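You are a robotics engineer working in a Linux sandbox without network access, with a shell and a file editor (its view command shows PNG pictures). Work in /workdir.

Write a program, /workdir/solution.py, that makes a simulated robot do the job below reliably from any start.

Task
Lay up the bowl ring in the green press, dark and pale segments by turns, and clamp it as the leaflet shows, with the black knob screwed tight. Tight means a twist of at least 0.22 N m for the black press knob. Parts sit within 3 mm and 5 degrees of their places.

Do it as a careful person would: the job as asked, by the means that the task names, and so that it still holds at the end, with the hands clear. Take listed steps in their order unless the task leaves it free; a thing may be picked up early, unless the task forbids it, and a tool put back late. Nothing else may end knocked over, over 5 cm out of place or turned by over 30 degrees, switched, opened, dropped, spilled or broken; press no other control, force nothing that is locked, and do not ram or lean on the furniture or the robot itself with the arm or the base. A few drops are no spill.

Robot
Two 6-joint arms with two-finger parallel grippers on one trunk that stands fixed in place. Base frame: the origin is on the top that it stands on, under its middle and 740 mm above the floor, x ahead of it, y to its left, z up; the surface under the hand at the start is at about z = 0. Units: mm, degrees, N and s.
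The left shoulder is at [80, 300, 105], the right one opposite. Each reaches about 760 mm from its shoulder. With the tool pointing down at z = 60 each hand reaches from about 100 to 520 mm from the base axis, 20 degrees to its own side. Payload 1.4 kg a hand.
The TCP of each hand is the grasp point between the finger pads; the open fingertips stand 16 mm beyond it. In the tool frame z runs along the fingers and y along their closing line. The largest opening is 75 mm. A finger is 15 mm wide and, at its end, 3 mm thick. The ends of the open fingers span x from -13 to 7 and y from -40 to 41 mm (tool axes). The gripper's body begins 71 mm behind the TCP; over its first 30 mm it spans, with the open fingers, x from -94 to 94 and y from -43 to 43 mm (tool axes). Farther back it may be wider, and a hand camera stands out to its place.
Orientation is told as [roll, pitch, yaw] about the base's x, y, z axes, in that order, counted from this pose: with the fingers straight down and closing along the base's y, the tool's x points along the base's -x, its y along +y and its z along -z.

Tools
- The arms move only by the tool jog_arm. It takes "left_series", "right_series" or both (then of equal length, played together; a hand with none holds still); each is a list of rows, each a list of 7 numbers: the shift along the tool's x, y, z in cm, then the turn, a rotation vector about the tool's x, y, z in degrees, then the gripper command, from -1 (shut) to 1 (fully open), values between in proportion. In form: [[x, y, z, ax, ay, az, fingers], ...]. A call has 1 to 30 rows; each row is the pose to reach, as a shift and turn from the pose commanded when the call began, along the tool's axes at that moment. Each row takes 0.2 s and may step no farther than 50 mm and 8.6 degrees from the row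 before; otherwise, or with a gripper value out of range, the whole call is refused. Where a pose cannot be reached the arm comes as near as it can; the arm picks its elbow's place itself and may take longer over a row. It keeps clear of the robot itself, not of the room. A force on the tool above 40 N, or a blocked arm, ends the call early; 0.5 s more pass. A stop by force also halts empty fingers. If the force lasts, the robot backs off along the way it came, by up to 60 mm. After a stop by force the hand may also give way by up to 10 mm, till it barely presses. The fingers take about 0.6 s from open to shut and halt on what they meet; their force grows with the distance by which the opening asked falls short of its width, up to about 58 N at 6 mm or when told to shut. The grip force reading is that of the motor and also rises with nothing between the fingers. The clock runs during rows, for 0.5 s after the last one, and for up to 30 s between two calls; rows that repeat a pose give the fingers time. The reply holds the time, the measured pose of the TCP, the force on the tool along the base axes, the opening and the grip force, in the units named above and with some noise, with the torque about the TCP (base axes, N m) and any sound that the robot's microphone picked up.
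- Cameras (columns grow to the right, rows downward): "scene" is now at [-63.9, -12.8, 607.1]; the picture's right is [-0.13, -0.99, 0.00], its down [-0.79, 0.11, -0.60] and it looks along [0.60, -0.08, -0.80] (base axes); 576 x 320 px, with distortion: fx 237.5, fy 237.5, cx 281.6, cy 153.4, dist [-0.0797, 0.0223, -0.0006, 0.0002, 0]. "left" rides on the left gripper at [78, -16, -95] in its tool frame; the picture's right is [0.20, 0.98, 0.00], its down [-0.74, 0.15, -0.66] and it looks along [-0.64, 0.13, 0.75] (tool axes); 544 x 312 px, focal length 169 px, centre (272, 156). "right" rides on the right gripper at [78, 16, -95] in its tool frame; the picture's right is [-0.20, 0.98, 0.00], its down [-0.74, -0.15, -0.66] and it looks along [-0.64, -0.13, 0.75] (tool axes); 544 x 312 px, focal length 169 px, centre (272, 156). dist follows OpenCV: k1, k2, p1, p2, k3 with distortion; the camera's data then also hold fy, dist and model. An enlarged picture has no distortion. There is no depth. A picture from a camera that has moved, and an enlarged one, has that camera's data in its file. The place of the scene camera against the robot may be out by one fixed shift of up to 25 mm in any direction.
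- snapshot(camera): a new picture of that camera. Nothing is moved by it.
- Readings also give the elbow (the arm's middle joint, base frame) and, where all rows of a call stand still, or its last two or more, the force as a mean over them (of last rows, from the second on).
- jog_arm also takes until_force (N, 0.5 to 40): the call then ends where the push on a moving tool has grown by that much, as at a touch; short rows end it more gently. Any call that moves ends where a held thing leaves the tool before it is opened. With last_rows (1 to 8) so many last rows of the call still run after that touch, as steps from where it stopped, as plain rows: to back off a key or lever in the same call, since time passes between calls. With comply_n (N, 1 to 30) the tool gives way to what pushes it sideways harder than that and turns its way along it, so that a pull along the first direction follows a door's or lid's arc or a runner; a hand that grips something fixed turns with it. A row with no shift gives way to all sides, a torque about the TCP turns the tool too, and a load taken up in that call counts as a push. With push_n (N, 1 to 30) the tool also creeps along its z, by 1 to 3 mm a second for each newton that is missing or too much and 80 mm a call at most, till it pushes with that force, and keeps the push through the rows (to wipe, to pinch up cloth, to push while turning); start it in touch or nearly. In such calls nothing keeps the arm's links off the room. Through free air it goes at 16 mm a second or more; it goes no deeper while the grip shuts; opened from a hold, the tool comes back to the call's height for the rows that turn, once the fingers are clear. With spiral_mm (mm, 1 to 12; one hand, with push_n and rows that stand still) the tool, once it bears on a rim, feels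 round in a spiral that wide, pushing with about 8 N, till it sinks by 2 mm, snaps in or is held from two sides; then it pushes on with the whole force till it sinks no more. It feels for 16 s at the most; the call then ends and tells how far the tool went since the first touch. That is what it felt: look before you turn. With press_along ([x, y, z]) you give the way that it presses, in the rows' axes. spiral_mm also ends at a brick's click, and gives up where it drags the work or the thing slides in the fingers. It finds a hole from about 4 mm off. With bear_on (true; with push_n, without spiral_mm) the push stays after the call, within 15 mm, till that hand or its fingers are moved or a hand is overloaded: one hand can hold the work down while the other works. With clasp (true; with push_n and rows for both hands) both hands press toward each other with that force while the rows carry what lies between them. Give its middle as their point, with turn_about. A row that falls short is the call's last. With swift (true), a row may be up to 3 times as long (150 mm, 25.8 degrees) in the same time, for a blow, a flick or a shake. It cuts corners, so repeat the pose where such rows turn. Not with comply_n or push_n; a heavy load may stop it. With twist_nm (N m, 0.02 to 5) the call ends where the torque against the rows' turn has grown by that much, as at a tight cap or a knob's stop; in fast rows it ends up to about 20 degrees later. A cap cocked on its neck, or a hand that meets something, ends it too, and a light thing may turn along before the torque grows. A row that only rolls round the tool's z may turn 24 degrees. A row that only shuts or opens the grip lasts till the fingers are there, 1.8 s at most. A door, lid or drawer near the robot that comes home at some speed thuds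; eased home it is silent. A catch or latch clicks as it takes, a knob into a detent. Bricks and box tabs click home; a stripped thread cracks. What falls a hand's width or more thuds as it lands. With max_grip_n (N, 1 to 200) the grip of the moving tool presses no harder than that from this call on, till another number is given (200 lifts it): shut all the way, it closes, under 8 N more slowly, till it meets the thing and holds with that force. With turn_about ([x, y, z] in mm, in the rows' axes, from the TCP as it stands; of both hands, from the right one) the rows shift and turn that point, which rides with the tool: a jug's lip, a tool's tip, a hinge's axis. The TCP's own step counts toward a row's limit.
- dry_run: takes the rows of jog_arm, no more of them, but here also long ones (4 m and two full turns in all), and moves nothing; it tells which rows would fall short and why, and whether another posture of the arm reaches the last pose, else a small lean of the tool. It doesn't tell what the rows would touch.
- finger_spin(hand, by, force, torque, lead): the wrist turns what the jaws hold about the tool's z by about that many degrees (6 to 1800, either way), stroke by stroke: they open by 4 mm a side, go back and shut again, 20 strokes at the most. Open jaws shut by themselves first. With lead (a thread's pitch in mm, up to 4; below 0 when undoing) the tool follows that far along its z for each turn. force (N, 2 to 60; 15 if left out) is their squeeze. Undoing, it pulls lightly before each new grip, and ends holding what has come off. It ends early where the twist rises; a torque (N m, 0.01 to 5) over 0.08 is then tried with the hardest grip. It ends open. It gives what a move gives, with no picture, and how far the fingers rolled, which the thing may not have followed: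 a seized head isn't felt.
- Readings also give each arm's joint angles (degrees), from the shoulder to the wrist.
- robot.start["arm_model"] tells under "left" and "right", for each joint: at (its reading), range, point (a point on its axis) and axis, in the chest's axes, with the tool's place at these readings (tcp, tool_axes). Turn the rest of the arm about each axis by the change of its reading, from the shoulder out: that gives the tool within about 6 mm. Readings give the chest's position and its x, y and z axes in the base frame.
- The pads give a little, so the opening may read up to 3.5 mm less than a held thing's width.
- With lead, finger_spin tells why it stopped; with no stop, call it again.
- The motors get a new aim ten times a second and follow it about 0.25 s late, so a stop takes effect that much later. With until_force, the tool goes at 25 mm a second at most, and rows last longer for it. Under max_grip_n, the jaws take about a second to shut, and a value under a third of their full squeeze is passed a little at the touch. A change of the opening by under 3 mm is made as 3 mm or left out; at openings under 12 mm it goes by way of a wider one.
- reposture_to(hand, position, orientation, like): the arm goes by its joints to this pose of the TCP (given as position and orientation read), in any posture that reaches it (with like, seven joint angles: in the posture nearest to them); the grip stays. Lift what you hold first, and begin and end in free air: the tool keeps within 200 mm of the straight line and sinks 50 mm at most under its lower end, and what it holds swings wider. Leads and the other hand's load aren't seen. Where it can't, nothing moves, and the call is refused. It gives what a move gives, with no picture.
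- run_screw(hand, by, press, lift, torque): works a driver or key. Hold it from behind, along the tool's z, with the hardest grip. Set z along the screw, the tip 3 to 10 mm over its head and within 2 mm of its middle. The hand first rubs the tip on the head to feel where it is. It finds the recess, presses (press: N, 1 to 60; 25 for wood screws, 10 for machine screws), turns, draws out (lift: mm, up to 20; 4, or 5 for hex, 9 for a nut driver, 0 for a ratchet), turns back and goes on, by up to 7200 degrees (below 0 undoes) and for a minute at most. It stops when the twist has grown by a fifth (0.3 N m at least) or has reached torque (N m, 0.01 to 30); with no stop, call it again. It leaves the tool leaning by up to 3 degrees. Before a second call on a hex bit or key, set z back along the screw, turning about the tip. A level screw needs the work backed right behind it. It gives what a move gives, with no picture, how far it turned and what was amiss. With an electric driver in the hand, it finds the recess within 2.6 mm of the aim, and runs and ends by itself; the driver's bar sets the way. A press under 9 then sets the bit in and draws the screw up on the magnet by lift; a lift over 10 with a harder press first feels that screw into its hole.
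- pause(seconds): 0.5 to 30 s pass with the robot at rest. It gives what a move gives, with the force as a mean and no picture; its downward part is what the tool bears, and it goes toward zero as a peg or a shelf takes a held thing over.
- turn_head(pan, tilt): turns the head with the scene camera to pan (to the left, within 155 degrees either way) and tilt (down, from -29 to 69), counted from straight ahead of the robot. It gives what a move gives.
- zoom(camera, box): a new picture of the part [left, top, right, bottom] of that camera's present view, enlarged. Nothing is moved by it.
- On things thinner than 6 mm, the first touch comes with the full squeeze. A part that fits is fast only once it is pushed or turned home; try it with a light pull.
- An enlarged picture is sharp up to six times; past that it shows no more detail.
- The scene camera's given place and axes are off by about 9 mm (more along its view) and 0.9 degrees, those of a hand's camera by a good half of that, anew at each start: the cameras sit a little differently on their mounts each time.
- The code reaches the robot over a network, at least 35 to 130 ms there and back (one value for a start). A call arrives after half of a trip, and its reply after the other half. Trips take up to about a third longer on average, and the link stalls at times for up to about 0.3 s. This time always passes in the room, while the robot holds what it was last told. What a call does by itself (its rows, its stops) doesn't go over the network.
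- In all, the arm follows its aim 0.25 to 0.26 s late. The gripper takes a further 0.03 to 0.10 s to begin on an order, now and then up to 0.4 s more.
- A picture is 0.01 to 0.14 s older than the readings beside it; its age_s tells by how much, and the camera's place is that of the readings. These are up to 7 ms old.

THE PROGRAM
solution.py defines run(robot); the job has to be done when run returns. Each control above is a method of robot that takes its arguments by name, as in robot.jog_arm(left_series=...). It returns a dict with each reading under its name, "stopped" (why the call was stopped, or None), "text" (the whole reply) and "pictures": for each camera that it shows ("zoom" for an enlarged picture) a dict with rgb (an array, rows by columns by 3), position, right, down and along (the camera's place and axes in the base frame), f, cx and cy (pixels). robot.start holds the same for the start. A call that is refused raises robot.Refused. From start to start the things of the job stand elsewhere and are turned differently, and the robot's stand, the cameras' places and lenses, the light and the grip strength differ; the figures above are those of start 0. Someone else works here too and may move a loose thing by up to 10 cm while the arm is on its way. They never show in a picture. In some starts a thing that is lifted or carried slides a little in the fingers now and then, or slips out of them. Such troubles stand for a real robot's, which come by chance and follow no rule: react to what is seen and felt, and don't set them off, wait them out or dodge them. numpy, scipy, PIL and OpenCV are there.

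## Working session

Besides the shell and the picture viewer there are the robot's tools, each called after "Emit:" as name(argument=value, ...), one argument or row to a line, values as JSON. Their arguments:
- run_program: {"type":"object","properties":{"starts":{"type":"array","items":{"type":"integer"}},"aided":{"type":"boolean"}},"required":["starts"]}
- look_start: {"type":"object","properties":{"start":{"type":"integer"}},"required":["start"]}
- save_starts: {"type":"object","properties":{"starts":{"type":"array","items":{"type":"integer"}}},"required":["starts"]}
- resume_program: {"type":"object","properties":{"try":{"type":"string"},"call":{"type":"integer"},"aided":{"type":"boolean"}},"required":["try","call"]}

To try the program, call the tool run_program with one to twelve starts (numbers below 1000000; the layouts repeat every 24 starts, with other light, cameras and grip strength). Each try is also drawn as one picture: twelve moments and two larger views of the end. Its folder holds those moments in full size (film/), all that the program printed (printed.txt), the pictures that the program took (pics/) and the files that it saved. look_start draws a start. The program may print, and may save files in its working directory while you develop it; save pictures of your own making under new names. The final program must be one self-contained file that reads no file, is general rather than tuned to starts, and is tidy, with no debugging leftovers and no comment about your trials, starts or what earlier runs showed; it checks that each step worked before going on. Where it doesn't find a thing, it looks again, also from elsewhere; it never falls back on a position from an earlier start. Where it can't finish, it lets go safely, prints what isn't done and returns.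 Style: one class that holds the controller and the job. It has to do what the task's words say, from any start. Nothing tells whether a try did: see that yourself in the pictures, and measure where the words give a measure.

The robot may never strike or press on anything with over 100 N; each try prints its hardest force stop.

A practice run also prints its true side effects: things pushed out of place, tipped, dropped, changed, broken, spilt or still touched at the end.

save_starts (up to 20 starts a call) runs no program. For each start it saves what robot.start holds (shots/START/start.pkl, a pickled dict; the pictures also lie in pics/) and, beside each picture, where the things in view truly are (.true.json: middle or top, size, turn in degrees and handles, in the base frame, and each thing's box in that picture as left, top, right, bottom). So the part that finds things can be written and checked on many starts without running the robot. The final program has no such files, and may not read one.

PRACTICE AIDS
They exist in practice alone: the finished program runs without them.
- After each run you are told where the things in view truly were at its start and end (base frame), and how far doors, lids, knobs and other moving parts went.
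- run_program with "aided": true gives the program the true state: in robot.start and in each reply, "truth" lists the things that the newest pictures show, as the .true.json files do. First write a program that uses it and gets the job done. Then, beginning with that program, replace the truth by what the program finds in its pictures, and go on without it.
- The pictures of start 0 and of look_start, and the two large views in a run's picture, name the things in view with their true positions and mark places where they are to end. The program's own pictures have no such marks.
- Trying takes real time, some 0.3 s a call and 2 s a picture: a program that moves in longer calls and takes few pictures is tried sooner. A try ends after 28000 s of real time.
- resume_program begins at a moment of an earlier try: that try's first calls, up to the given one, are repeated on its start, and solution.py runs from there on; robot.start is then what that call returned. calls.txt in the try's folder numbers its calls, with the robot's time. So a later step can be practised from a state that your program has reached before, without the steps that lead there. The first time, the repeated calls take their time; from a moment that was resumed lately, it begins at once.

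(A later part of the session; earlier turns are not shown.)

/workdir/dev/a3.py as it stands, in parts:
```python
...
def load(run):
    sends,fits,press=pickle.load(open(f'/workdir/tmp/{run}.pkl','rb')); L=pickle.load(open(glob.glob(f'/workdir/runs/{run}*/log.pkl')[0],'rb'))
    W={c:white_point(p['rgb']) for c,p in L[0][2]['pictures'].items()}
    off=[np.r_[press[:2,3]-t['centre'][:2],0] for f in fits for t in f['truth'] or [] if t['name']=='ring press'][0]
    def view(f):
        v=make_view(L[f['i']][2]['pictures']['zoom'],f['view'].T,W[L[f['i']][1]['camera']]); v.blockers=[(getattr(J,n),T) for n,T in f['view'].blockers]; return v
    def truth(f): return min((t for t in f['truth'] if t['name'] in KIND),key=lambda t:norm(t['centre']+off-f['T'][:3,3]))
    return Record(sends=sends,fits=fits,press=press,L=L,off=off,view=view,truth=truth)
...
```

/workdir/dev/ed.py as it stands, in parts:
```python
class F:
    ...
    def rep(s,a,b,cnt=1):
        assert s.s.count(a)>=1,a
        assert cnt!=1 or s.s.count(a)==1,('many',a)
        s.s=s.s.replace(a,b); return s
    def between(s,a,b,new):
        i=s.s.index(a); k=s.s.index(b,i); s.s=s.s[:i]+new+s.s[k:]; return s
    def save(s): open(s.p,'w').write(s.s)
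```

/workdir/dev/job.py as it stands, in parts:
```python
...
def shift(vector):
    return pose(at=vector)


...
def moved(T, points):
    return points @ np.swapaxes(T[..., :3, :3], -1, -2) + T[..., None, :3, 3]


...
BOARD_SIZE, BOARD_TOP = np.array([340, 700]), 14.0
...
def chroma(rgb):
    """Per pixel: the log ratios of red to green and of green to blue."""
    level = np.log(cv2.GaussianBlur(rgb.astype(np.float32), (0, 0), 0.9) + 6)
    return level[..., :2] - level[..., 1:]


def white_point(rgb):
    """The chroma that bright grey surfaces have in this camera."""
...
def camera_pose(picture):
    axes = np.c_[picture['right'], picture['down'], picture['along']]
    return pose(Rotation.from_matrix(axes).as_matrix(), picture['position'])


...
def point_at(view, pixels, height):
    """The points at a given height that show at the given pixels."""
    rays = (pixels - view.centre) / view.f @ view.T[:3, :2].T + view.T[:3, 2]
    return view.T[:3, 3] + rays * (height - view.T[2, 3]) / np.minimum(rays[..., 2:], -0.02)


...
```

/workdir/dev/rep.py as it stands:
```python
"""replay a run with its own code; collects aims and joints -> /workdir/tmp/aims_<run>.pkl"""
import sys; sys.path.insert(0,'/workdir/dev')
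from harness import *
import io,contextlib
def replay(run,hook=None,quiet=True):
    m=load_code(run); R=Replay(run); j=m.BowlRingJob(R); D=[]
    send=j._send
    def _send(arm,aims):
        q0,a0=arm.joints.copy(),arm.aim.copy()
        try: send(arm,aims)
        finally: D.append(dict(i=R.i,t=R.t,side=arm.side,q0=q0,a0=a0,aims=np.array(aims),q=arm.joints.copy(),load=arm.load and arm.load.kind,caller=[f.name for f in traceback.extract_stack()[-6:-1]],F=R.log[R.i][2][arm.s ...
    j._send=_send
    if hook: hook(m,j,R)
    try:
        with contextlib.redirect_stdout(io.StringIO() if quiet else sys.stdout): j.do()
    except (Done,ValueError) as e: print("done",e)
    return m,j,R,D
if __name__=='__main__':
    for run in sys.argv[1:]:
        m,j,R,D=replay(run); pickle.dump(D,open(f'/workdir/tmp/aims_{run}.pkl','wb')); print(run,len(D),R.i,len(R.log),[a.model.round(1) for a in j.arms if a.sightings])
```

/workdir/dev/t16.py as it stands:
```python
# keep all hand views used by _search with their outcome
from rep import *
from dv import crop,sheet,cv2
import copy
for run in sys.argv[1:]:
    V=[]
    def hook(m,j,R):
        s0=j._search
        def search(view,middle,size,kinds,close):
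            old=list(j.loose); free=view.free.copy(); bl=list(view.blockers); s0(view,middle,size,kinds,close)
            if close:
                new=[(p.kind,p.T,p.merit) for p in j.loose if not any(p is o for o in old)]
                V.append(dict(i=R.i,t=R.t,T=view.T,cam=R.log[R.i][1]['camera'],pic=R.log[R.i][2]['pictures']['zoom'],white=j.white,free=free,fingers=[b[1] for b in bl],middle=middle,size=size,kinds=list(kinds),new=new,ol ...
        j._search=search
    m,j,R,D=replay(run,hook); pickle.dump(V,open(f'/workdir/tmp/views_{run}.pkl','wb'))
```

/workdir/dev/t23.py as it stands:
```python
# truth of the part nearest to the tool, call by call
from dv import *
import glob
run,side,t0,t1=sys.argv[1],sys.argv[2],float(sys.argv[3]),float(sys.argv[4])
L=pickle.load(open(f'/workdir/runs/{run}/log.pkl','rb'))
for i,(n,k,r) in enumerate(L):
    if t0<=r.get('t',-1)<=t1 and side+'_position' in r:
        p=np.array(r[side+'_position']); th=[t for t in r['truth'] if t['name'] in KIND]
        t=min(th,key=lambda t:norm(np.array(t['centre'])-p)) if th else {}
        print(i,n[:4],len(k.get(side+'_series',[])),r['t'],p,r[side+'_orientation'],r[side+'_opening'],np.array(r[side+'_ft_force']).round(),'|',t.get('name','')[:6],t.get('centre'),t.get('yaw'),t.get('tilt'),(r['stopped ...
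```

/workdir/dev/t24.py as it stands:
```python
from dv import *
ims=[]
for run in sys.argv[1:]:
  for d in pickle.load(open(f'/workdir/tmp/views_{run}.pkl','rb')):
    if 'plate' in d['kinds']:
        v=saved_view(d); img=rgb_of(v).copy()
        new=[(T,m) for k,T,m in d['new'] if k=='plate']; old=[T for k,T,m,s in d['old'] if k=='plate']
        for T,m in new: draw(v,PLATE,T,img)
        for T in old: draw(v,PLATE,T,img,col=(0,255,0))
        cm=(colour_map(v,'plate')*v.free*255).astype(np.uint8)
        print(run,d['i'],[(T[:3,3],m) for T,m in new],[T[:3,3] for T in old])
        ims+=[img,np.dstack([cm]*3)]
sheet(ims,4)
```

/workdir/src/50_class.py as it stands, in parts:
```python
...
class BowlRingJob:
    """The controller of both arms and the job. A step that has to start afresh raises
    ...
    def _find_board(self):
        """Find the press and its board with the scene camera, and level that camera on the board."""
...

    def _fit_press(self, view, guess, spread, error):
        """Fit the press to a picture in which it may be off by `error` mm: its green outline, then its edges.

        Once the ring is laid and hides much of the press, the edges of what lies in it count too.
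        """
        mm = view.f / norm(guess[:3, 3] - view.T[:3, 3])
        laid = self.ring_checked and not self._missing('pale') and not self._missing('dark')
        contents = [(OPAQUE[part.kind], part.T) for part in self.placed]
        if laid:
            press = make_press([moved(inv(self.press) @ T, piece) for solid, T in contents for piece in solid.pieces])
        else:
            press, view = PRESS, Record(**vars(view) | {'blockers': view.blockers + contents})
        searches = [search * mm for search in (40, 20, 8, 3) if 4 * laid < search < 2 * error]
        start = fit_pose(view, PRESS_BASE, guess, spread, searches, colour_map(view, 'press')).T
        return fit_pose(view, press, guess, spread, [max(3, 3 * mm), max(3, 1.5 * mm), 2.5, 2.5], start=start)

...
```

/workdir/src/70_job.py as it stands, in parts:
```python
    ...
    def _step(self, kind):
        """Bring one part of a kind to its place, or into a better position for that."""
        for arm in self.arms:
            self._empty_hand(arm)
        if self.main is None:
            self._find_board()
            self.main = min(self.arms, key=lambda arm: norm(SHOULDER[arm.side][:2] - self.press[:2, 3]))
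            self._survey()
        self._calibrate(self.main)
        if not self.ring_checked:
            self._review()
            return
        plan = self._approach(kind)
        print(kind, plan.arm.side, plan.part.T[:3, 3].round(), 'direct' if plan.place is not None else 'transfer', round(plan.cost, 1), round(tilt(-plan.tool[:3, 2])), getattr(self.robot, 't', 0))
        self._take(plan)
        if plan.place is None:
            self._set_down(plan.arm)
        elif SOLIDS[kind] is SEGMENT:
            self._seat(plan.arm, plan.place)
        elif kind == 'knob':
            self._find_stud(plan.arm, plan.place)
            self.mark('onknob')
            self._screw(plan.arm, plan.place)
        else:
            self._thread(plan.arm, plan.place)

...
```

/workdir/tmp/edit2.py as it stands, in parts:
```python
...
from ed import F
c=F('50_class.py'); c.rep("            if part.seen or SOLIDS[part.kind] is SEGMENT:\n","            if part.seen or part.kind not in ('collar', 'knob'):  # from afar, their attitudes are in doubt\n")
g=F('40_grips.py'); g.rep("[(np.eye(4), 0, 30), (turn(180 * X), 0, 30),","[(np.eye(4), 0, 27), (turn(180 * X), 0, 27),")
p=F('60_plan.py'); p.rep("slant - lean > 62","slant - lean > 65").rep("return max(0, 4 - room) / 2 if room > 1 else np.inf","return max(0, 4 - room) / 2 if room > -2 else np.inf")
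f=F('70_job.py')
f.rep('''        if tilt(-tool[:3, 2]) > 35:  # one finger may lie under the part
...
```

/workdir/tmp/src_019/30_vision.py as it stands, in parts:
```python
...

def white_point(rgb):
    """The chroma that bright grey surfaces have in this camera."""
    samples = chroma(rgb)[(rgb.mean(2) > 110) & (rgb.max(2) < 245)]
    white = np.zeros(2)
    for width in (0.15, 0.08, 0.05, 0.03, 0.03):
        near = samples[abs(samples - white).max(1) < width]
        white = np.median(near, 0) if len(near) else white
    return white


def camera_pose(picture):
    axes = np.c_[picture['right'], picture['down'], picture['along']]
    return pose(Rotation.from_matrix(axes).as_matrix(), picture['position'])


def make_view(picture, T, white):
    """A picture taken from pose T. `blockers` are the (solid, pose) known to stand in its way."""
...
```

Emit:
run_program(
  starts=[2,8,10,5,18,11],
  aided=true,
)

```text
start 2: the program ran to its end; ended at 2146 s after 771 calls; force stops 1, the hardest at 41 N; side effects: none; picture: runs/022_start2/film.png
truly, at the start (base frame, mm): walnut segment middle [302.0, 459.0, 25.0], turned 179.0 degrees; maple segment middle [268.0, 412.0, 19.0], turned -159.0 degrees; walnut segment middle [251.0, 306.0, 11.0], turned -70.0 degrees; maple segment middle [389.0, 493.0, 20.0], turned 44.0 degrees; walnut segment middle [396.0, 355.0, 25.0], turned -96.0 degrees; maple segment middle [392.0, 266.0, 25.0], turned 147.0 degrees; walnut segment middle [528.0, 474.0, 25.0], turned -135.0 degrees; maple segment middle [268.0, 75.0, 21.0], turned 162.0 degrees; walnut segment middle [261.0, -90.0, 11.0], turned 97.0 degrees; maple segment middle [295.0, -169.0, 25.0], turned -82.0 degrees; clear press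 plate middle [510.0, -70.0, 33.0], turned -90.0 degrees; brass collar middle [633.0, 55.0, 13.0], turned 91.0 degrees; black press knob middle [376.0, -198.0, 25.0], turned -125.0 degrees; wheel tray middle [230.0, 920.0, 163.0], turned 89.0 degrees; truck chassis middle [460.0, 900.0, 149.0], turned 92.0 degrees; truck chassis middle [460.0, 900.0, 167.0], turned 91.0 degrees
truly, at the end (base frame, mm): walnut segment middle [368.0, 93.0, 39.0], turned 126.0 degrees; maple segment middle [471.0, 92.0, 39.0], turned -126.0 degrees; walnut segment middle [440.0, 191.0, 39.0], turned 162.0 degrees; maple segment middle [400.0, 191.0, 39.0], turned 18.0 degrees; walnut segment middle [484.0, 130.0, 39.0], turned -90.0 degrees; maple segment middle [356.0, 130.0, 39.0], turned 90.0 degrees; walnut segment middle [440.0, 69.0, 39.0], turned -162.0 degrees; maple segment middle [400.0, 69.0, 39.0], turned 162.0 degrees; walnut segment middle [368.0, 167.0, 39.0], turned 54.0 degrees; maple segment middle [472.0, 167.0, 39.0], turned -54.0 degrees; clear press plate middle [421.0, 130.0, 62.0], turned -75.0 degrees; brass collar middle [633.0, 55.0, 13.0], turned 91.0 degrees; black press knob middle [376.0, -198.0, 25.0], turned -125.0 degrees; wheel tray middle [230.0, 920.0, 163.0], turned 89.0 degrees; truck chassis middle [460.0, 900.0, 185.0], turned 92.0 degrees; truck chassis middle [460.0, 900.0, 167.0], turned 91.0 degrees

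start 8: the program ran to its end; ended at 806 s after 583 calls; force stops 0; side effects: none; picture: runs/022_start8/film.png
truly, at the start (base frame, mm): walnut segment middle [255.0, 448.0, 11.0], turned -72.0 degrees; maple segment middle [326.0, 344.0, 25.0], turned 0.0 degrees; walnut segment middle [251.0, 308.0, 11.0], turned -19.0 degrees; maple segment middle [396.0, 430.0, 25.0], turned 82.0 degrees; walnut segment middle [439.0, 351.0, 25.0], turned -29.0 degrees; maple segment middle [383.0, 323.0, 25.0], turned -94.0 degrees; walnut segment middle [470.0, 468.0, 25.0], turned -16.0 degrees; maple segment middle [248.0, -83.0, 11.0], turned 109.0 degrees; walnut segment middle [325.0, -95.0, 25.0], turned 82.0 degrees; maple segment middle [325.0, -170.0, 25.0], turned -96.0 degrees; clear press plate middle [510.0, -70.0, 33.0], turned -90.0 degrees; brass collar middle [560.0, 333.0, 19.0], turned 174.0 degrees; black press knob middle [439.0, -231.0, 18.0], turned -116.0 degrees; ring press middle [420.0, 130.0, 57.0], turned -90.0 degrees; bowl ring board middle [450.0, 130.0, 11.0], turned -90.0 degrees; orange t-shirt middle [800.0, -298.0, 43.0], its own corners (two of the hem, then the upper outer ends) [[694.0, -276.0, 8.0], [915.0, -247.0, 17.0], [860.0, -302.0, 7.0], [767.0, -302.0, 7.0]], the middle of its top edge [896.0, -326.0, 8.0], 17% lying open
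truly, at the end (base frame, mm): walnut segment middle [440.0, 69.0, 39.0], turned 18.0 degrees; maple segment middle [473.0, 167.0, 39.0], turned -55.0 degrees; walnut segment middle [369.0, 168.0, 39.0], turned 53.0 degrees; maple segment middle [401.0, 191.0, 39.0], turned 17.0 degrees; walnut segment middle [441.0, 191.0, 39.0], turned -19.0 degrees; maple segment middle [472.0, 92.0, 39.0], turned -126.0 degrees; walnut segment middle [484.0, 130.0, 39.0], turned -90.0 degrees; maple segment middle [356.0, 131.0, 39.0], turned 89.0 degrees; walnut segment middle [369.0, 92.0, 39.0], turned 126.0 degrees; maple segment middle [400.0, 69.0, 39.0], turned 162.0 degrees; clear press plate middle [420.0, 130.0, 62.0], turned -77.0 degrees; brass collar middle [420.0, 130.0, 79.0], turned 143.0 degrees; black press knob middle [420.0, 130.0, 95.0], turned -85.0 degrees; wheel tray middle [230.0, 920.0, 163.0], turned 89.0 degrees; truck chassis middle [460.0, 900.0, 185.0], turned 92.0 degrees

start 10: the program ran to its end; ended at 765 s after 522 calls; force stops 0; side effects: none; picture: runs/022_start10/film.png
truly, at the start (base frame, mm): walnut segment middle [305.0, 456.0, 25.0], turned 32.0 degrees; maple segment middle [282.0, 367.0, 25.0], turned -61.0 degrees; walnut segment middle [245.0, 299.0, 11.0], turned 75.0 degrees; maple segment middle [396.0, 430.0, 25.0], turned 82.0 degrees; walnut segment middle [396.0, 355.0, 25.0], turned -96.0 degrees; maple segment middle [377.0, 283.0, 25.0], turned 99.0 degrees; walnut segment middle [480.0, 455.0, 25.0], turned -138.0 degrees; maple segment middle [287.0, -30.0, 25.0], turned 68.0 degrees; walnut segment middle [339.0, -94.0, 25.0], turned 110.0 degrees; maple segment middle [319.0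, -200.0, 25.0], turned -85.0 degrees; clear press plate middle [510.0, -70.0, 33.0], turned -90.0 degrees; brass collar middle [627.0, 123.0, 13.0], turned 26.0 degrees; black press knob middle [447.0, -241.0, 20.0], turned -175.0 degrees; ring press middle [420.0, 130.0, 57.0], turned -90.0 degrees; bowl ring board middle [450.0, 130.0, 11.0], turned -90.0 degrees; bowl ring leaflet middle [768.0, 129.0, 133.0], turned -94.0 degrees
truly, at the end (base frame, mm): walnut segment middle [439.0, 191.0, 39.0], turned -18.0 degrees; maple segment middle [471.0, 92.0, 39.0], turned -126.0 degrees; walnut segment middle [484.0, 129.0, 39.0], turned -90.0 degrees; maple segment middle [400.0, 191.0, 39.0], turned 18.0 degrees; walnut segment middle [439.0, 69.0, 39.0], turned -162.0 degrees; maple segment middle [400.0, 69.0, 39.0], turned 162.0 degrees; walnut segment middle [368.0, 93.0, 39.0], turned 126.0 degrees; maple segment middle [356.0, 130.0, 39.0], turned 90.0 degrees; walnut segment middle [368.0, 167.0, 39.0], turned 54.0 degrees; maple segment middle [472.0, 167.0, 39.0], turned -54.0 degrees; clear press plate middle [420.0, 130.0, 62.0], turned -73.0 degrees; brass collar middle [419.0, 130.0, 79.0], turned 0.0 degrees; black press knob middle [420.0, 130.0, 95.0], turned 174.0 degrees; wheel tray middle [230.0, 920.0, 163.0], turned 89.0 degrees; truck chassis middle [460.0, 900.0, 185.0], turned 92.0 degrees

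start 5: the program ran to its end; ended at 1092 s after 772 calls; force stops 0; side effects: none; picture: runs/022_start5/film.png
truly, at the start (base frame, mm): walnut segment middle [326.0, 506.0, 11.0], turned 171.0 degrees; maple segment middle [260.0, 414.0, 11.0], turned 87.0 degrees; walnut segment middle [267.0, 332.0, 19.0], turned -59.0 degrees; maple segment middle [454.0, 474.0, 25.0], turned -44.0 degrees; walnut segment middle [386.0, 422.0, 25.0], turned -11.0 degrees; maple segment middle [396.0, 280.0, 25.0], turned -90.0 degrees; walnut segment middle [523.0, 463.0, 25.0], turned 116.0 degrees; maple segment middle [256.0, -23.0, 11.0], turned 9.0 degrees; walnut segment middle [325.0, -95.0, 25.0], turned 82.0 degrees; maple segment middle [258.0, -127.0, 11.0], turned 88.0 degrees; clear press plate middle [510.0, -70.0, 33.0], turned -90.0 degrees; brass collar middle [596.0, 41.0, 19.0], turned -16.0 degrees; black press knob middle [453.0, -212.0, 25.0], turned -122.0 degrees; large toy wheel middle [183.0, 827.0, 151.0], turned 89.0 degrees; wheel tray middle [230.0, 920.0, 163.0], turned 89.0 degrees; truck chassis middle [460.0, 900.0, 149.0], turned 92.0 degrees
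truly, at the end (base frame, mm): walnut segment middle [440.0, 69.0, 39.0], turned -162.0 degrees; maple segment middle [400.0, 191.0, 39.0], turned 18.0 degrees; walnut segment middle [484.0, 130.0, 39.0], turned -90.0 degrees; maple segment middle [472.0, 167.0, 39.0], turned -55.0 degrees; walnut segment middle [441.0, 191.0, 39.0], turned -19.0 degrees; maple segment middle [472.0, 92.0, 39.0], turned -126.0 degrees; walnut segment middle [368.0, 168.0, 39.0], turned 54.0 degrees; maple segment middle [356.0, 131.0, 39.0], turned 90.0 degrees; walnut segment middle [367.0, 94.0, 39.0], turned 125.0 degrees; maple segment middle [400.0, 70.0, 39.0], turned -18.0 degrees; clear press plate middle [420.0, 130.0, 62.0], turned -76.0 degrees; brass collar middle [420.0, 131.0, 79.0], turned -16.0 degrees; black press knob middle [420.0, 130.0, 95.0], turned -122.0 degrees; wheel tray middle [230.0, 920.0, 163.0], turned 89.0 degrees

start 18: the program ran to its end; ended at 802 s after 578 calls; force stops 0; side effects: none; picture: runs/022_start18/film.png
truly, at the start (base frame, mm): walnut segment middle [301.0, 447.0, 25.0], turned 35.0 degrees; maple segment middle [330.0, 355.0, 25.0], turned 90.0 degrees; walnut segment middle [253.0, 308.0, 11.0], turned -12.0 degrees; maple segment middle [373.0, 443.0, 25.0], turned 112.0 degrees; walnut segment middle [439.0, 406.0, 25.0], turned -10.0 degrees; maple segment middle [396.0, 280.0, 25.0], turned -90.0 degrees; walnut segment middle [466.0, 470.0, 25.0], turned -21.0 degrees; maple segment middle [250.0, -21.0, 11.0], turned 83.0 degrees; walnut segment middle [311.0, -97.0, 25.0], turned -178.0 degrees; maple segment middle [328.0, -195.0, 25.0], turned -50.0 degrees; clear press plate middle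 [510.0, -70.0, 33.0], turned -90.0 degrees; brass collar middle [567.0, 78.0, 19.0], turned -18.0 degrees; black press knob middle [387.0, -132.0, 25.0], turned 173.0 degrees; ring press middle [420.0, 130.0, 57.0], turned -90.0 degrees; bowl ring board middle [450.0, 130.0, 11.0], turned -90.0 degrees; orange t-shirt middle [800.0, -298.0, 43.0], its own corners (two of the hem, then the upper outer ends) [[694.0, -276.0, 8.0], [915.0, -247.0, 17.0], [860.0, -302.0, 7.0], [767.0, -302.0, 7.0]], the middle of its top edge [896.0, -326.0, 8.0], 17% lying open
truly, at the end (base frame, mm): walnut segment middle [368.0, 168.0, 39.0], turned 54.0 degrees; maple segment middle [400.0, 191.0, 39.0], turned 18.0 degrees; walnut segment middle [368.0, 93.0, 39.0], turned 125.0 degrees; maple segment middle [356.0, 130.0, 39.0], turned 89.0 degrees; walnut segment middle [439.0, 191.0, 39.0], turned -18.0 degrees; maple segment middle [400.0, 69.0, 39.0], turned 161.0 degrees; walnut segment middle [484.0, 131.0, 39.0], turned -91.0 degrees; maple segment middle [472.0, 93.0, 39.0], turned 53.0 degrees; walnut segment middle [439.0, 69.0, 39.0], turned -163.0 degrees; maple segment middle [472.0, 168.0, 39.0], turned -54.0 degrees; clear press plate middle [420.0, 129.0, 62.0], turned -72.0 degrees; brass collar middle [420.0, 130.0, 79.0], turned -14.0 degrees; black press knob middle [420.0, 130.0, 95.0], turned 159.0 degrees; wheel tray middle [230.0, 920.0, 163.0], turned 89.0 degrees

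start 11: the program ran to its end; ended at 1214 s after 613 calls; force stops 0; side effects: none; picture: runs/022_start11/film.png
truly, at the start (base frame, mm): walnut segment middle [203.0, 38.0, 11.0], turned -28.0 degrees; maple segment middle [280.0, 5.0, 25.0], turned 90.0 degrees; walnut segment middle [197.0, -53.0, 11.0], turned -36.0 degrees; maple segment middle [368.0, 93.0, 25.0], turned -82.0 degrees; walnut segment middle [379.0, 17.0, 25.0], turned -156.0 degrees; maple segment middle [346.0, -70.0, 25.0], turned -90.0 degrees; walnut segment middle [421.0, 102.0, 25.0], turned 8.0 degrees; maple segment middle [206.0, -290.0, 11.0], turned -159.0 degrees; walnut segment middle [275.0, -445.0, 25.0], turned 82.0 degrees; maple segment middle [260.0, -504.0, 25.0], turned 5.0 degrees; clear press plate middle [460.0, -420.0, 33.0], turned -90.0 degrees; brass collar middle [512.0, -10.0, 19.0], turned -45.0 degrees; black press knob middle [355.0, -530.0, 25.0], turned 180.0 degrees; ring press middle [370.0, -220.0, 57.0], turned -90.0 degrees; bowl ring board middle [400.0, -220.0, 11.0], turned -90.0 degrees; truck chassis middle [410.0, 550.0, 149.0], turned 92.0 degrees
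truly, at the end (base frame, mm): walnut segment middle [434.0, -220.0, 39.0], turned -90.0 degrees; maple segment middle [306.0, -221.0, 39.0], turned 90.0 degrees; walnut segment middle [318.0, -183.0, 39.0], turned 54.0 degrees; maple segment middle [422.0, -258.0, 39.0], turned -126.0 degrees; walnut segment middle [391.0, -281.0, 39.0], turned -162.0 degrees; maple segment middle [422.0, -183.0, 39.0], turned -54.0 degrees; walnut segment middle [391.0, -159.0, 39.0], turned -18.0 degrees; maple segment middle [350.0, -281.0, 39.0], turned 162.0 degrees; walnut segment middle [318.0, -258.0, 39.0], turned 126.0 degrees; maple segment middle [350.0, -159.0, 39.0], turned 18.0 degrees; clear press plate middle [460.0, -420.0, 33.0], turned -90.0 degrees; brass collar middle [512.0, -10.0, 19.0], turned -45.0 degrees; black press knob middle [355.0, -530.0, 25.0], turned 180.0 degrees; truck chassis middle [410.0, 550.0, 185.0], turned 92.0 degrees; truck chassis middle [410.0, 550.0, 167.0], turned 91.0 degrees; truck chassis middle [410.0, 550.0, 149.0], turned 92.0 degrees
```

```bash
cd /workdir/dev; cat > sm.sh <<'E'
#!/bin/sh
# summary of a run: troubles only, with the step before
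for d in /workdir/runs/$1_start*; do echo "== $(basename $d) $(grep -cE '^(dark|pale|plate|collar|knob) ' $d/out.txt) picks, $(grep -c ' transfer ' $d/out.txt) transfers"
grep -E "^(dark|pale|plate|collar|knob|Starting|Giving|Not done|The ring|Turning|Trace)|FLAG" $d/out.txt | grep -B1 -E "^(Starting|Giving|Not done|The ring|Turning|Trace)|FLAG" | grep -v '^--' | cut -c1-150 | uniq -c | head -${2:-24}; done
E
chmod +x sm.sh; ./sm.sh 022 30
```

```text
== 022_start10 17 picks, 4 transfers
      1 dark left [344. -88.  28.] direct 0.9 11 112.1
      1 Starting this step afresh: the dark segment is not where it was.
      1 plate left [514. -65.  35.] direct 4.1 35 370.0
      1 Starting this step afresh: the brass collar is not where it was.
      1 knob left [329. -10.  28.] direct 0.2 1 531.6
      1 The ring is laid up and clamped.
== 022_start11 13 picks, 3 transfers
      1 pale right [368. -67.  27.] direct 0.3 1 341.4
      1 Starting this step afresh: the left arm fell short.
      1 pale left [ 233. -293.   17.] transfer 12.4 42 386.5
      1 Starting this step afresh: the fingers missed the pale segment.
      1 pale right [ 284. -505.   29.] direct 0.3 1 504.7
     29 Starting this step afresh: the clear plate is not where it was.
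      1 Giving up: too many steps went amiss.
      1 Not done: 1 x clear plate, 1 x brass collar, 1 x black knob.
== 022_start18 17 picks, 2 transfers
      1 dark left [446. 394.  25.] direct 0.5 1 152.3
      1 Starting this step afresh: the dark segment cannot go to its place in this grip.
      1 plate left [521. -53.  34.] direct 4.0 35 435.8
      1 Starting this step afresh: the left arm stopped in row 6 (left hand): the held thing left the tool; the commanded pose is now the measured one.
      1 knob left [ 396. -115.   28.] direct 3.5 12 572.4
      1 The ring is laid up and clamped.
== 022_start2 15 picks, 4 transfers
      1 pale left [379. 474.  19.] direct 0.7 19 230.8
      1 Starting this step afresh: the pale segment is not where it was.
      1 plate left [500. -94.  35.] direct 4.6 39 404.7
      1 Starting this step afresh: the right arm stopped in row 17 (right hand): the force on the tool passed its limit at 41 N (the readings are from after t
      1 collar left [625.  33.  14.] transfer 21.5 43 474.4
      1 Starting this step afresh: the fingers missed the brass collar.
      1 collar left [625.  33.  15.] transfer 26.0 43 531.0
      1 Starting this step afresh: the fingers missed the brass collar.
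      5 Starting this step afresh: no steady view of the brass collar.
      1 Starting this step afresh: the brass collar is not where it was.
      1 Starting this step afresh: no steady view of the brass collar.
      1 Starting this step afresh: the brass collar is not where it was.
      8 Starting this step afresh: no steady view of the brass collar.
      1 Starting this step afresh: no way to take the brass collar as it was seen.
      1 Starting this step afresh: the brass collar is not where it was.
      1 Starting this step afresh: no way to take the brass collar as it was seen.
      7 Starting this step afresh: no steady view of the brass collar.
      1 Giving up: too many steps went amiss.
      1 Not done: 1 x brass collar, 1 x black knob.
== 022_start5 18 picks, 4 transfers
      1 dark left [326. 346.  25.] direct 0.1 0 204.2
      1   FLAGGED
      1 pale left [459. 483.  26.] direct 0.2 0 341.6
      1 Starting this step afresh: the pale segment is not where it was.
      1 knob left [328. -15.  25.] direct 0.1 0 673.2
      1 The ring is laid up and clamped.
== 022_start8 17 picks, 4 transfers
      1 knob left [296. -36.  27.] direct 0.9 4 543.6
      1 The ring is laid up and clamped.
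```

```bash
cd /workdir/dev; export OMP_NUM_THREADS=1; (timeout 500 python t16.py 022_start11 & timeout 500 python t16.py 022_start2; wait); sed -i 's/^sheet(ims,4)/sheet(ims[:12],4)/' t24.py; python t24.py 022_start11 | head -12; python - <<'E'
import cv2
a=cv2.imread('/workdir/tmp/m.png'); cv2.imwrite('/workdir/tmp/m.png',cv2.resize(a,None,fx=.7,fy=.7,interpolation=cv2.INTER_AREA))
E
```

```text
022_start11 358 [] [array([ 486.47, -419.13,   30.9 ])]
022_start11 360 [] []
022_start11 367 [] [array([ 486.5 , -419.13,   30.88])]
022_start11 369 [] []
022_start11 376 [] [array([ 486.47, -419.11,   30.9 ])]
022_start11 378 [] []
022_start11 385 [] [array([ 486.57, -419.2 ,   30.8 ])]
022_start11 387 [] []
022_start11 394 [] [array([ 486.35, -419.02,   31.03])]
022_start11 396 [] []
022_start11 403 [] [array([ 486.53, -419.15,   30.84])]
022_start11 405 [] []
```

View /workdir/tmp/m.png

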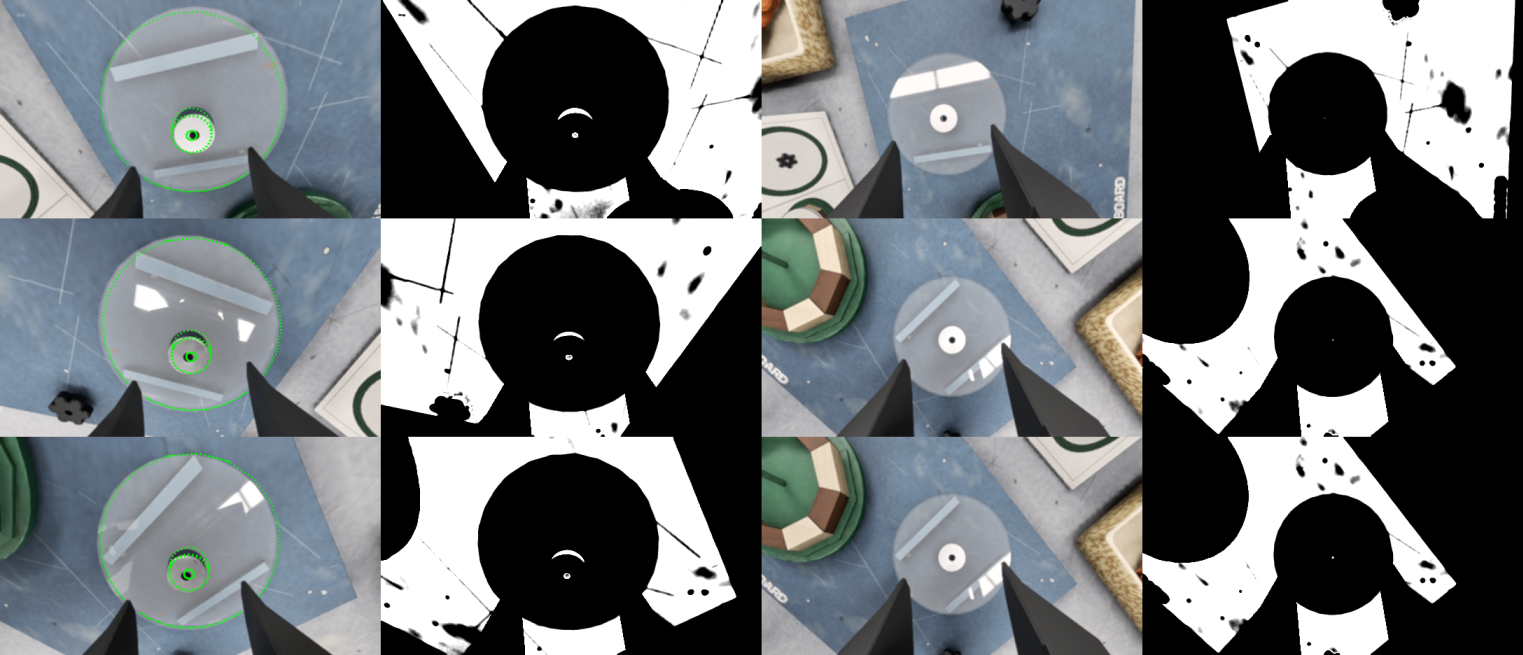

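```bash
cd /workdir/dev; export OMP_NUM_THREADS=1; cat > t25.py <<'E'
from dv import *
import glob,json
np.set_printoptions(precision=2,suppress=True,floatmode='fixed',sign=' ')
def geo(p,board):
    v=Record(T=camera_pose(p),f=p['f'],centre=np.array([p['cx'],p['cy']])); h,w=p['rgb'].shape[:2]
    px=np.stack(np.meshgrid(np.arange(w),np.arange(h)),-1); P=point_at(v,px,0); loc=P-board; c=chroma(p['rgb']); g=p['rgb'].mean(2)
    out=np.maximum(abs(loc[...,0])-170,abs(loc[...,1])-350)
    tb=(out>35)&(out<200)&(loc[...,0]<200)&(P[...,0]>120)&(g>80); bd=(out<-20)&(g>60)
    return [(np.median(c[m],0) if m.sum()>200 else np.full(2,np.nan),m.mean(),np.median(g[m]) if m.sum() else 0) for m in(tb,bd)]
for s in sorted(int(x.split('/')[-1]) for x in glob.glob('/workdir/shots/*')):
    st=pickle.load(open(f'/workdir/shots/{s}/start.pkl','rb')); th={}
    for f in glob.glob(f'/workdir/shots/{s}/pics/*.true.json'):
        for t in json.load(open(f))['things']: th[t['name']]=t
    c=np.array(th['clear press plate']['centre'])-[60,-200,0] if 'clear press plate' in th else np.array(th['ring press']['centre'])+[30,0,0]
    o=[]
    for cam,p in st['pictures'].items():
        (t,tn,tg),(b,bn,bg)=geo(p,c); w=white_point(p['rgb'])
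        o.append(f"{cam[0]} w{w} t-w{t-w} b-t{b-t} {tn:.2f}"+(' !!' if not norm(t-w)<0.05 else '   '))
    print(s,' | '.join(o))
E
python t25.py
```

```text
0 s w[-0.04 -0.04] t-w[-0.00  0.00] b-t[-0.15 -0.08] 0.11    | r w[-0.02 -0.03] t-w[ 0.00  0.00] b-t[-0.15 -0.10] 0.05    | l w[-0.05 -0.05] t-w[-0.00 -0.00] b-t[-0.15 -0.12] 0.14   
1 s w[-0.06 -0.04] t-w[-0.00 -0.00] b-t[-0.14 -0.09] 0.17    | r w[-0.02 -0.00] t-w[-0.01 -0.01] b-t[-0.14 -0.09] 0.05    | l w[-0.01 -0.02] t-w[-0.00  0.00] b-t[-0.13 -0.10] 0.14   
2 s w[-0.00 -0.01] t-w[ 0.00  0.00] b-t[-0.15 -0.11] 0.23    | r w[-0.04 -0.01] t-w[-0.00 -0.00] b-t[-0.14 -0.11] 0.15    | l w[-0.11 -0.09] t-w[-0.00 -0.00] b-t[-0.14 -0.11] 0.25   
3 s w[ 0.00  0.03] t-w[-0.00 -0.00] b-t[-0.16 -0.11] 0.18    | r w[ 0.01 -0.03] t-w[ 0.00  0.00] b-t[-0.16 -0.06] 0.28    | l w[ 0.05 -0.02] t-w[ 0.00  0.00] b-t[-0.13 -0.11] 0.15   
4 s w[-0.04 -0.04] t-w[-0.00 -0.00] b-t[-0.14 -0.06] 0.13    | r w[ 0.02  0.03] t-w[-0.01 -0.02] b-t[-0.15 -0.10] 0.05    | l w[ 0.01 -0.01] t-w[ 0.00  0.00] b-t[-0.13 -0.11] 0.14   
5 s w[-0.07 -0.07] t-w[ 0.00  0.00] b-t[-0.15 -0.11] 0.15    | r w[-0.05 -0.03] t-w[-0.00 -0.00] b-t[-0.13 -0.10] 0.15    | l w[-0.02 -0.05] t-w[ 0.00  0.00] b-t[-0.14 -0.10] 0.25   
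6 s w[ 0.03  0.01] t-w[ 0.00  0.00] b-t[-0.15 -0.10] 0.13    | r w[ 0.00 -0.01] t-w[-0.00 -0.00] b-t[-0.12 -0.10] 0.15    | l w[-0.03 -0.04] t-w[-0.00 -0.00] b-t[-0.14 -0.10] 0.26   
7 s w[-0.02 -0.03] t-w[-0.00 -0.00] b-t[-0.15 -0.11] 0.16    | r w[-0.01 -0.03] t-w[ 0.00  0.00] b-t[-0.16 -0.06] 0.28    | l w[-0.05 -0.06] t-w[ 0.00  0.00] b-t[-0.13 -0.10] 0.15   
8 s w[ 0.02  0.00] t-w[-0.00 -0.00] b-t[-0.14 -0.09] 0.14    | r w[-0.01 -0.01] t-w[-0.00 -0.00] b-t[-0.14 -0.11] 0.16    | l w[-0.04 -0.01] t-w[-0.00 -0.01] b-t[-0.15 -0.06] 0.09   
9 s w[-0.03 -0.02] t-w[-0.00 -0.00] b-t[-0.16 -0.10] 0.11    | r w[-0.02 -0.04] t-w[-0.00 -0.00] b-t[-0.14 -0.09] 0.05    | l w[-0.05 -0.04] t-w[-0.00 -0.00] b-t[-0.14 -0.11] 0.14   
10 s w[-0.02 -0.03] t-w[-0.00 -0.00] b-t[-0.15 -0.10] 0.19    | r w[-0.01 -0.01] t-w[-0.00 -0.00] b-t[-0.15 -0.12] 0.15    | l w[-0.04 -0.05] t-w[ 0.00  0.00] b-t[-0.15 -0.08] 0.09   
11 s w[ 0.02 -0.00] t-w[-0.00 -0.00] b-t[-0.13 -0.07] 0.15    | r w[-0.13 -0.12] t-w[ 0.14  0.12] b-t[-0.14 -0.10] 0.05 !! | l w[-0.03 -0.03] t-w[ 0.00  0.00] b-t[-0.14 -0.12] 0.14   
12 s w[-0.02 -0.02] t-w[ 0.00  0.00] b-t[-0.14 -0.08] 0.09    | r w[ 0.01  0.01] t-w[ 0.00  0.00] b-t[-0.13 -0.09] 0.05    | l w[ 0.01  0.00] t-w[ 0.00  0.00] b-t[-0.13 -0.10] 0.14   
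13 s w[-0.01 -0.02] t-w[-0.00 -0.00] b-t[-0.15 -0.10] 0.16    | r w[-0.01 -0.01] t-w[ 0.00  0.00] b-t[-0.15 -0.06] 0.28    | l w[-0.01 -0.03] t-w[-0.00  0.00] b-t[-0.13 -0.10] 0.15   
14 s w[ 0.00  0.00] t-w[-0.00 -0.00] b-t[-0.14 -0.10] 0.17    | r w[-0.01 -0.01] t-w[-0.00 -0.00] b-t[-0.14 -0.10] 0.15    | l w[-0.00 -0.01] t-w[-0.00 -0.00] b-t[-0.14 -0.05] 0.09   
15 s w[ 0.02  0.01] t-w[-0.00 -0.00] b-t[-0.14 -0.10] 0.18    | r w[-0.01 -0.01] t-w[-0.00 -0.00] b-t[-0.14 -0.11] 0.15    | l w[ 0.00  0.00] t-w[-0.00 -0.00] b-t[-0.15 -0.06] 0.09   
16 s w[-0.07 -0.05] t-w[ 0.00  0.00] b-t[-0.15 -0.10] 0.14    | r w[ 0.00 -0.01] t-w[-0.00 -0.00] b-t[-0.12 -0.10] 0.15    | l w[-0.00  0.01] t-w[-0.00 -0.00] b-t[-0.13 -0.09] 0.26   
17 s w[-0.00 -0.05] t-w[ 0.00  0.00] b-t[-0.15 -0.12] 0.20    | r w[-0.00 -0.03] t-w[-0.00 -0.00] b-t[-0.16 -0.13] 0.15    | l w[-0.03 -0.04] t-w[ 0.00  0.00] b-t[-0.15 -0.08] 0.09   
18 s w[-0.01  0.01] t-w[-0.00 -0.00] b-t[-0.14 -0.09] 0.16    | r w[-0.00 -0.00] t-w[-0.00 -0.00] b-t[-0.14 -0.11] 0.15    | l w[-0.01 -0.04] t-w[-0.00  0.00] b-t[-0.14 -0.05] 0.09   
19 s w[ 0.03  0.02] t-w[-0.00 -0.00] b-t[-0.14 -0.09] 0.16    | r w[ 0.00  0.00] t-w[ 0.00  0.00] b-t[-0.15 -0.07] 0.27    | l w[-0.03 -0.02] t-w[-0.00 -0.00] b-t[-0.13 -0.10] 0.15   
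20 s w[ 0.02  0.01] t-w[-0.00 -0.00] b-t[-0.15 -0.10] 0.13    | r w[-0.04 -0.06] t-w[-0.00 -0.00] b-t[-0.16 -0.09] 0.21    | l w[ 0.00  0.02] t-w[ 0.00  0.00] b-t[-0.13 -0.10] 0.14   
21 s w[ 0.01 -0.00] t-w[-0.00 -0.00] b-t[-0.14 -0.08] 0.11    | r w[ 0.01  0.01] t-w[-0.00 -0.01] b-t[-0.14 -0.09] 0.05    | l w[-0.00 -0.01] t-w[ 0.00  0.00] b-t[-0.14 -0.11] 0.14   
22 s w[ 0.04  0.02] t-w[-0.00 -0.00] b-t[-0.14 -0.10] 0.18    | r w[-0.04 -0.04] t-w[-0.00 -0.00] b-t[-0.15 -0.13] 0.15    | l w[ 0.04  0.00] t-w[-0.00 -0.00] b-t[-0.15 -0.06] 0.09   
23 s w[ 0.00 -0.02] t-w[ 0.00  0.00] b-t[-0.14 -0.10] 0.13    | r w[-0.01  0.00] t-w[-0.00 -0.00] b-t[-0.14 -0.11] 0.15    | l w[-0.10 -0.10] t-w[ 0.14  0.11] b-t[-0.14 -0.07] 0.09 !!
```

```bash
cd /workdir/dev; export OMP_NUM_THREADS=1; cat > ../tmp/edit3.py <<'E'
import sys; sys.path.insert(0,'/workdir/dev')
from ed import F
v=F('30_vision.py')
v.between("def white_point(rgb):","def camera_pose",'''def white_point(rgb, where=True):
    """The chroma of the grey table, which has to fill most of the picture or of the given part of it."""
    samples = chroma(rgb)[(rgb.mean(2) > 80) & (rgb.max(2) < 245) & where]
    white = np.median(samples, 0)
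    for width in (0.08, 0.05, 0.03, 0.03):
        near = samples[abs(samples - white).max(1) < width]
        white = np.median(near, 0) if len(near) else white
    return white


''')
c=F('50_class.py')
c.rep('''    def _fit_press(self, view, guess''','''    def _balance_colours(self):
        """Take each camera's white from the bare table round the board, as it showed at the start."""
        for name, picture in self.lenses.items():
            view = make_view(picture, camera_pose(picture), 0)
            pixels = np.stack(np.meshgrid(*map(np.arange, view.size)), -1)
            local = moved(inv(self.board), point_at(view, pixels, 0))[..., :2]
            beyond = (abs(local) - BOARD_SIZE / 2).max(-1)
            bare = (beyond > 45) & (beyond < 220) & (local[..., 0] < BOARD_SIZE[0] / 2 + 50) & (view.grey > 80)
            if bare.sum() > 500:
                self.white[name] = white_point(picture['rgb'], bare)

    def _fit_press(self, view, guess''')
f=F('70_job.py')
f.rep("            self._find_board()\n","            self._find_board()\n            self._balance_colours()\n")
for x in (v,c,f): x.save()
E
python ../tmp/edit3.py; ../mk.sh; cat > t26.py <<'E'
from dv import *
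import glob,json
exec(open('t25.py').read().split('for s in sorted')[0])
rng=np.random.default_rng(0); worst=0; ws=0
for s in sorted(int(x.split('/')[-1]) for x in glob.glob('/workdir/shots/*')):
    st=pickle.load(open(f'/workdir/shots/{s}/start.pkl','rb')); th={}
    for f in glob.glob(f'/workdir/shots/{s}/pics/*.true.json'):
        for t in json.load(open(f))['things']: th[t['name']]=t
    c=np.array(th['clear press plate']['centre'])-[60,-200,0] if 'clear press plate' in th else np.array(th['ring press']['centre'])+[30,0,0]
    j=BowlRingJob(Record(start=st)); w0=j.white['scene'].copy(); j.board=shift(c*[1,1,0]+[*rng.uniform(-30,30,2),0]); j._balance_colours()
    e=[norm(j.white[cam]-geo(p,c)[0][0]) for cam,p in st['pictures'].items()]; worst=max(worst,*e); ws=max(ws,norm(w0-j.white['scene']))
    if max(e)>0.012 or norm(w0-j.white['scene'])>0.01: print(s,np.array(e),w0-j.white['scene'])
print(worst,ws)
E
python t26.py; python - <<'E'
import pickle
for run in ('022_start11','022_start2'):
    L=pickle.load(open(f'/workdir/runs/{run}/log.pkl','rb'))
    for i,(n,k,r) in enumerate(L):
        if n in('jog_arm','reposture_to') and (r['stopped'] or 'out of reach' in r['text']):
            s='left' if 'left_series' in k else 'right'
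            print(run,i,r['t'],r[s+'_joint angles'],r[s+'_position'],r[s+'_orientation'],[l for l in r['text'].split('\n') if 'out of' in l or 'stopped' in l])
E
```

```text
0.0037080026 0.0034038671
022_start11 262 383.6 [81.8, 47.8, 0.0, 56.2, 37.3, 109.8, 10.8] [190.9, -267.2, 72.8] [10.9, -41.6, -68.2] ['left hand out of reach, approached as far as the arm can: row 7 (row 7: the arm would meet the other arm; short by 8.0 mm and 1.0 degrees)']
022_start2 335 461.9 [43.9, 55.1, 0.0, 42.7, 79.4, 78.1, 7.7] [360.7, 44.7, 45.3] [12.1, -1.3, 36.4] ['stopped in row 17 (right hand): the force on the tool passed its limit at 41 N (the readings are from after the stop); the commanded pose is now the measured one']
```

```bash
cd /workdir/dev; export OMP_NUM_THREADS=1; python t23.py 022_start2 right 425 475 | cut -c1-150; python - <<'E'
from dv import *
L=pickle.load(open('/workdir/runs/022_start2/log.pkl','rb'))
print([(i,L[i][0]) for i in range(326,342)])
E
ls ../runs/022_start2/ | tr '\n' ' ' | cut -c1-900; python t23.py 022_start11 left 375 420 | cut -c1-150
```

```text
318 jog_ 0 425.6 [ 198.2 -539.9  257.1] [0.0, -29.8, -60.3] 75.1 [ 0.  0. -0.] | black  [376.0, -198.0, 25.0] -125.0 0 
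319 jog_ 0 426.6 [ 198.2 -539.9  257.1] [0.0, -29.8, -60.3] 75.1 [-1. -0.  1.] | black  [376.0, -198.0, 25.0] -125.0 0 
320 jog_ 0 427.4 [ 198.2 -539.9  257.1] [0.0, -29.8, -60.3] 75.1 [-0. -0. -0.] | black  [376.0, -198.0, 25.0] -125.0 0 
321 jog_ 0 428.6 [ 198.2 -539.9  257.1] [0.0, -29.8, -60.3] 75.1 [0. 1. 0.] | black  [376.0, -198.0, 25.0] -125.0 0 
322 jog_ 0 429.8 [ 198.3 -539.9  257.1] [0.0, -29.8, -60.3] 75.1 [ 0. -0.  0.] | black  [376.0, -198.0, 25.0] -125.0 0 
323 jog_ 0 431.0 [ 198.3 -539.9  257.1] [0.0, -29.8, -60.3] 75.1 [-0. -1.  0.] | black  [376.0, -198.0, 25.0] -125.0 0 
324 jog_ 0 437.4 [ 198.3 -539.9  257.1] [0.0, -29.8, -60.3] 75.1 [ 0.  0. -0.] | black  [376.0, -198.0, 25.0] -125.0 0 
326 jog_ 0 443.8 [ 198.3 -539.9  257.1] [0.0, -29.8, -60.3] 75.1 [ 1. -0.  0.] | black  [376.0, -198.0, 25.0] -125.0 0 
327 jog_ 21 448.6 [342.8 -23.6 126.9] [40.5, -20.2, 22.6] 75.1 [-0. -1.  2.] | maple  [400.0, 69.0, 39.0] 162.0 0 
329 jog_ 10 451.5 [384.7  17.6 122.6] [16.3, -24.5, 56.6] 75.1 [-6. -5. -4.] | maple  [400.0, 69.0, 39.0] 162.0 0 
331 jog_ 11 454.6 [367.2  22.7 129.2] [-22.1, -20.0, 94.8] 75.1 [3. 3. 1.] | maple  [400.0, 69.0, 39.0] 162.0 0 
333 jog_ 11 457.7 [333.1  73.8 144.2] [-40.7, 22.0, 113.4] 75.1 [-1. -7. -2.] | walnut [368.0, 93.0, 39.0] 126.0 0 
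335 jog_ 23 461.9 [360.7  44.7  45.3] [12.1, -1.3, 36.4] 75.1 [4. 2. 4.] | maple  [400.0, 69.0, 39.0] 162.0 0 stopped in row 17 (right hand): the forc
336 repo 0 464.1 [359.8  44.6  46.2] [11.6, -1.6, 37.6] 75.1 [0. 0. 1.] | maple  [400.0, 69.0, 39.0] 162.0 0 
337 jog_ 20 468.7 [ 202.7 -538.9  255.7] [0.8, -29.1, -60.5] 75.1 [ 1. -3.  3.] | black  [376.0, -198.0, 25.0] -125.0 0 
338 jog_ 0 474.4 [ 201.  -538.1  255. ] [0.7, -29.1, -60.5] 75.1 [ 2. -2.  4.] | black  [376.0, -198.0, 25.0] -125.0 0 
[(326, 'jog_arm'), (327, 'jog_arm'), (328, 'zoom'), (329, 'jog_arm'), (330, 'zoom'), (331, 'jog_arm'), (332, 'zoom'), (333, 'jog_arm'), (334, 'zoom'), (335, 'jog_arm'), (336, 'reposture_to'), (337, 'jog_arm'), (338, 'jog_arm'), (339, 'zoom'), (340, 'jog_arm'), (341, 'jog_arm')]
calls.txt film film.png job_used.py log.pkl out.txt pics printed.txt solution.py state_collar_323.pkl state_collar_335.pkl state_collar_355.pkl state_collar_380.pkl state_collar_396.pkl state_collar_413.pkl state_collar_430.pkl state_collar_446.pkl state_collar_462.pkl state_collar_470.pkl state_collar_487.pkl state_collar_492.pkl state_collar_508.pkl state_collar_523.pkl state_collar_540.pkl state_collar_556.pkl state_collar_572.pkl state_collar_588.pkl state_collar_606.pkl state_collar_621.pkl state_collar_635.pkl state_collar_645.pkl state_collar_654.pkl state_collar_672.pkl state_collar_689.pkl state_collar_705.pkl state_collar_722.pkl state_collar_738.pkl state_collar_754.pkl state_dark_0.pkl state_dark_108.pkl state_dark_123.pkl state_dark_45.pkl state_dark_61.pkl state_dark_82.pkl state_pale_140.pkl state_pale_146.pkl state_pale_169.pkl state_pale_193.pkl state_pale_197.pkl state_
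261 jog_ 30 381.6 [ 330.  -186.8  105.1] [10.0, -40.0, -53.6] 74.9 [-3.  7. -2.] | walnut [320.0, -181.0, 39.0] 54.0 0 
262 jog_ 10 383.6 [ 190.9 -267.2   72.8] [10.9, -41.6, -68.2] 74.9 [-1.  8. -1.] | maple  [206.0, -290.0, 11.0] -159.0 90 
263 repo 0 385.1 [ 191.1 -267.7   74.2] [11.1, -41.9, -68.1] 74.9 [ 0. -2.  1.] | maple  [206.0, -290.0, 11.0] -159.0 90 
264 jog_ 4 386.5 [ 187.4 -270.4   75.6] [10.9, -42.5, -68.4] 74.9 [ 0. -1.  0.] | maple  [206.0, -290.0, 11.0] -159.0 90 
266 jog_ 3 388.9 [ 203.6 -272.3   53.8] [1.8, -42.1, -66.3] 66.8 [ 2. -7.  1.] | maple  [206.0, -290.0, 11.0] -159.0 90 
267 jog_ 3 390.3 [ 201.3 -273.9   54.1] [0.9, -42.2, -66.5] 66.8 [-0.  0. -0.] | maple  [206.0, -290.0, 11.0] -159.0 90 
268 jog_ 4 391.8 [ 204.  -286.    37.7] [2.3, -42.6, -66.8] 66.8 [-2.  9.  2.] | maple  [206.0, -290.0, 11.0] -159.0 90 
269 jog_ 3 393.0 [ 204.4 -287.5   38.3] [2.2, -43.0, -66.7] 66.8 [-1.  3. -0.] | maple  [206.0, -290.0, 11.0] -159.0 90 
270 jog_ 3 394.2 [ 204.5 -287.5   38.4] [2.2, -43.0, -66.6] 66.8 [ 0. -1.  1.] | maple  [206.0, -290.0, 11.0] -159.0 90 
271 jog_ 3 395.5 [ 204.8 -287.4   38.4] [2.1, -43.0, -66.6] 66.8 [ 0. -1.  1.] | maple  [206.0, -290.0, 11.0] -159.0 90 
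272 jog_ 3 396.7 [ 206.3 -287.2   38.6] [2.1, -43.0, -66.5] 66.8 [-0. -2.  0.] | maple  [206.0, -290.0, 11.0] -159.0 90 
273 jog_ 3 397.9 [ 207.2 -287.    38.2] [2.1, -43.0, -66.4] 66.8 [-0.  1. -1.] | maple  [206.0, -290.0, 11.0] -159.0 90 
274 jog_ 3 399.2 [ 207.5 -286.9   38.1] [2.1, -43.0, -66.4] 66.8 [-1.  1.  1.] | maple  [206.0, -290.0, 11.0] -159.0 90 
275 jog_ 1 400.0 [ 207.6 -286.9   38.3] [2.1, -43.0, -66.4] 66.8 [ 1. -1.  0.] | maple  [206.0, -290.0, 11.0] -159.0 90 
276 jog_ 3 401.2 [ 207.6 -286.9   38.3] [2.1, -43.0, -66.4] 66.8 [-0. -1.  0.] | maple  [206.0, -290.0, 11.0] -159.0 90 
277 jog_ 3 402.5 [ 207.1 -284.5   70.3] [1.8, -44.0, -66.2] 66.8 [-1.  0. -2.] | maple  [206.0, -290.0, 11.0] -159.0 90 
278 jog_ 18 406.8 [ 185.8 -264.7  118.2] [-26.8, 13.6, 26.9] 74.9 [ 1.  1. -2.] | maple  [206.0, -290.0, 11.0] -159.0 90 
280 jog_ 25 416.7 [205.  544.8 257.4] [-1.1, -31.0, 61.1] 74.9 [0. 3. 3.] | brass  [512.0, -10.0, 19.0] -45.0 0 
```

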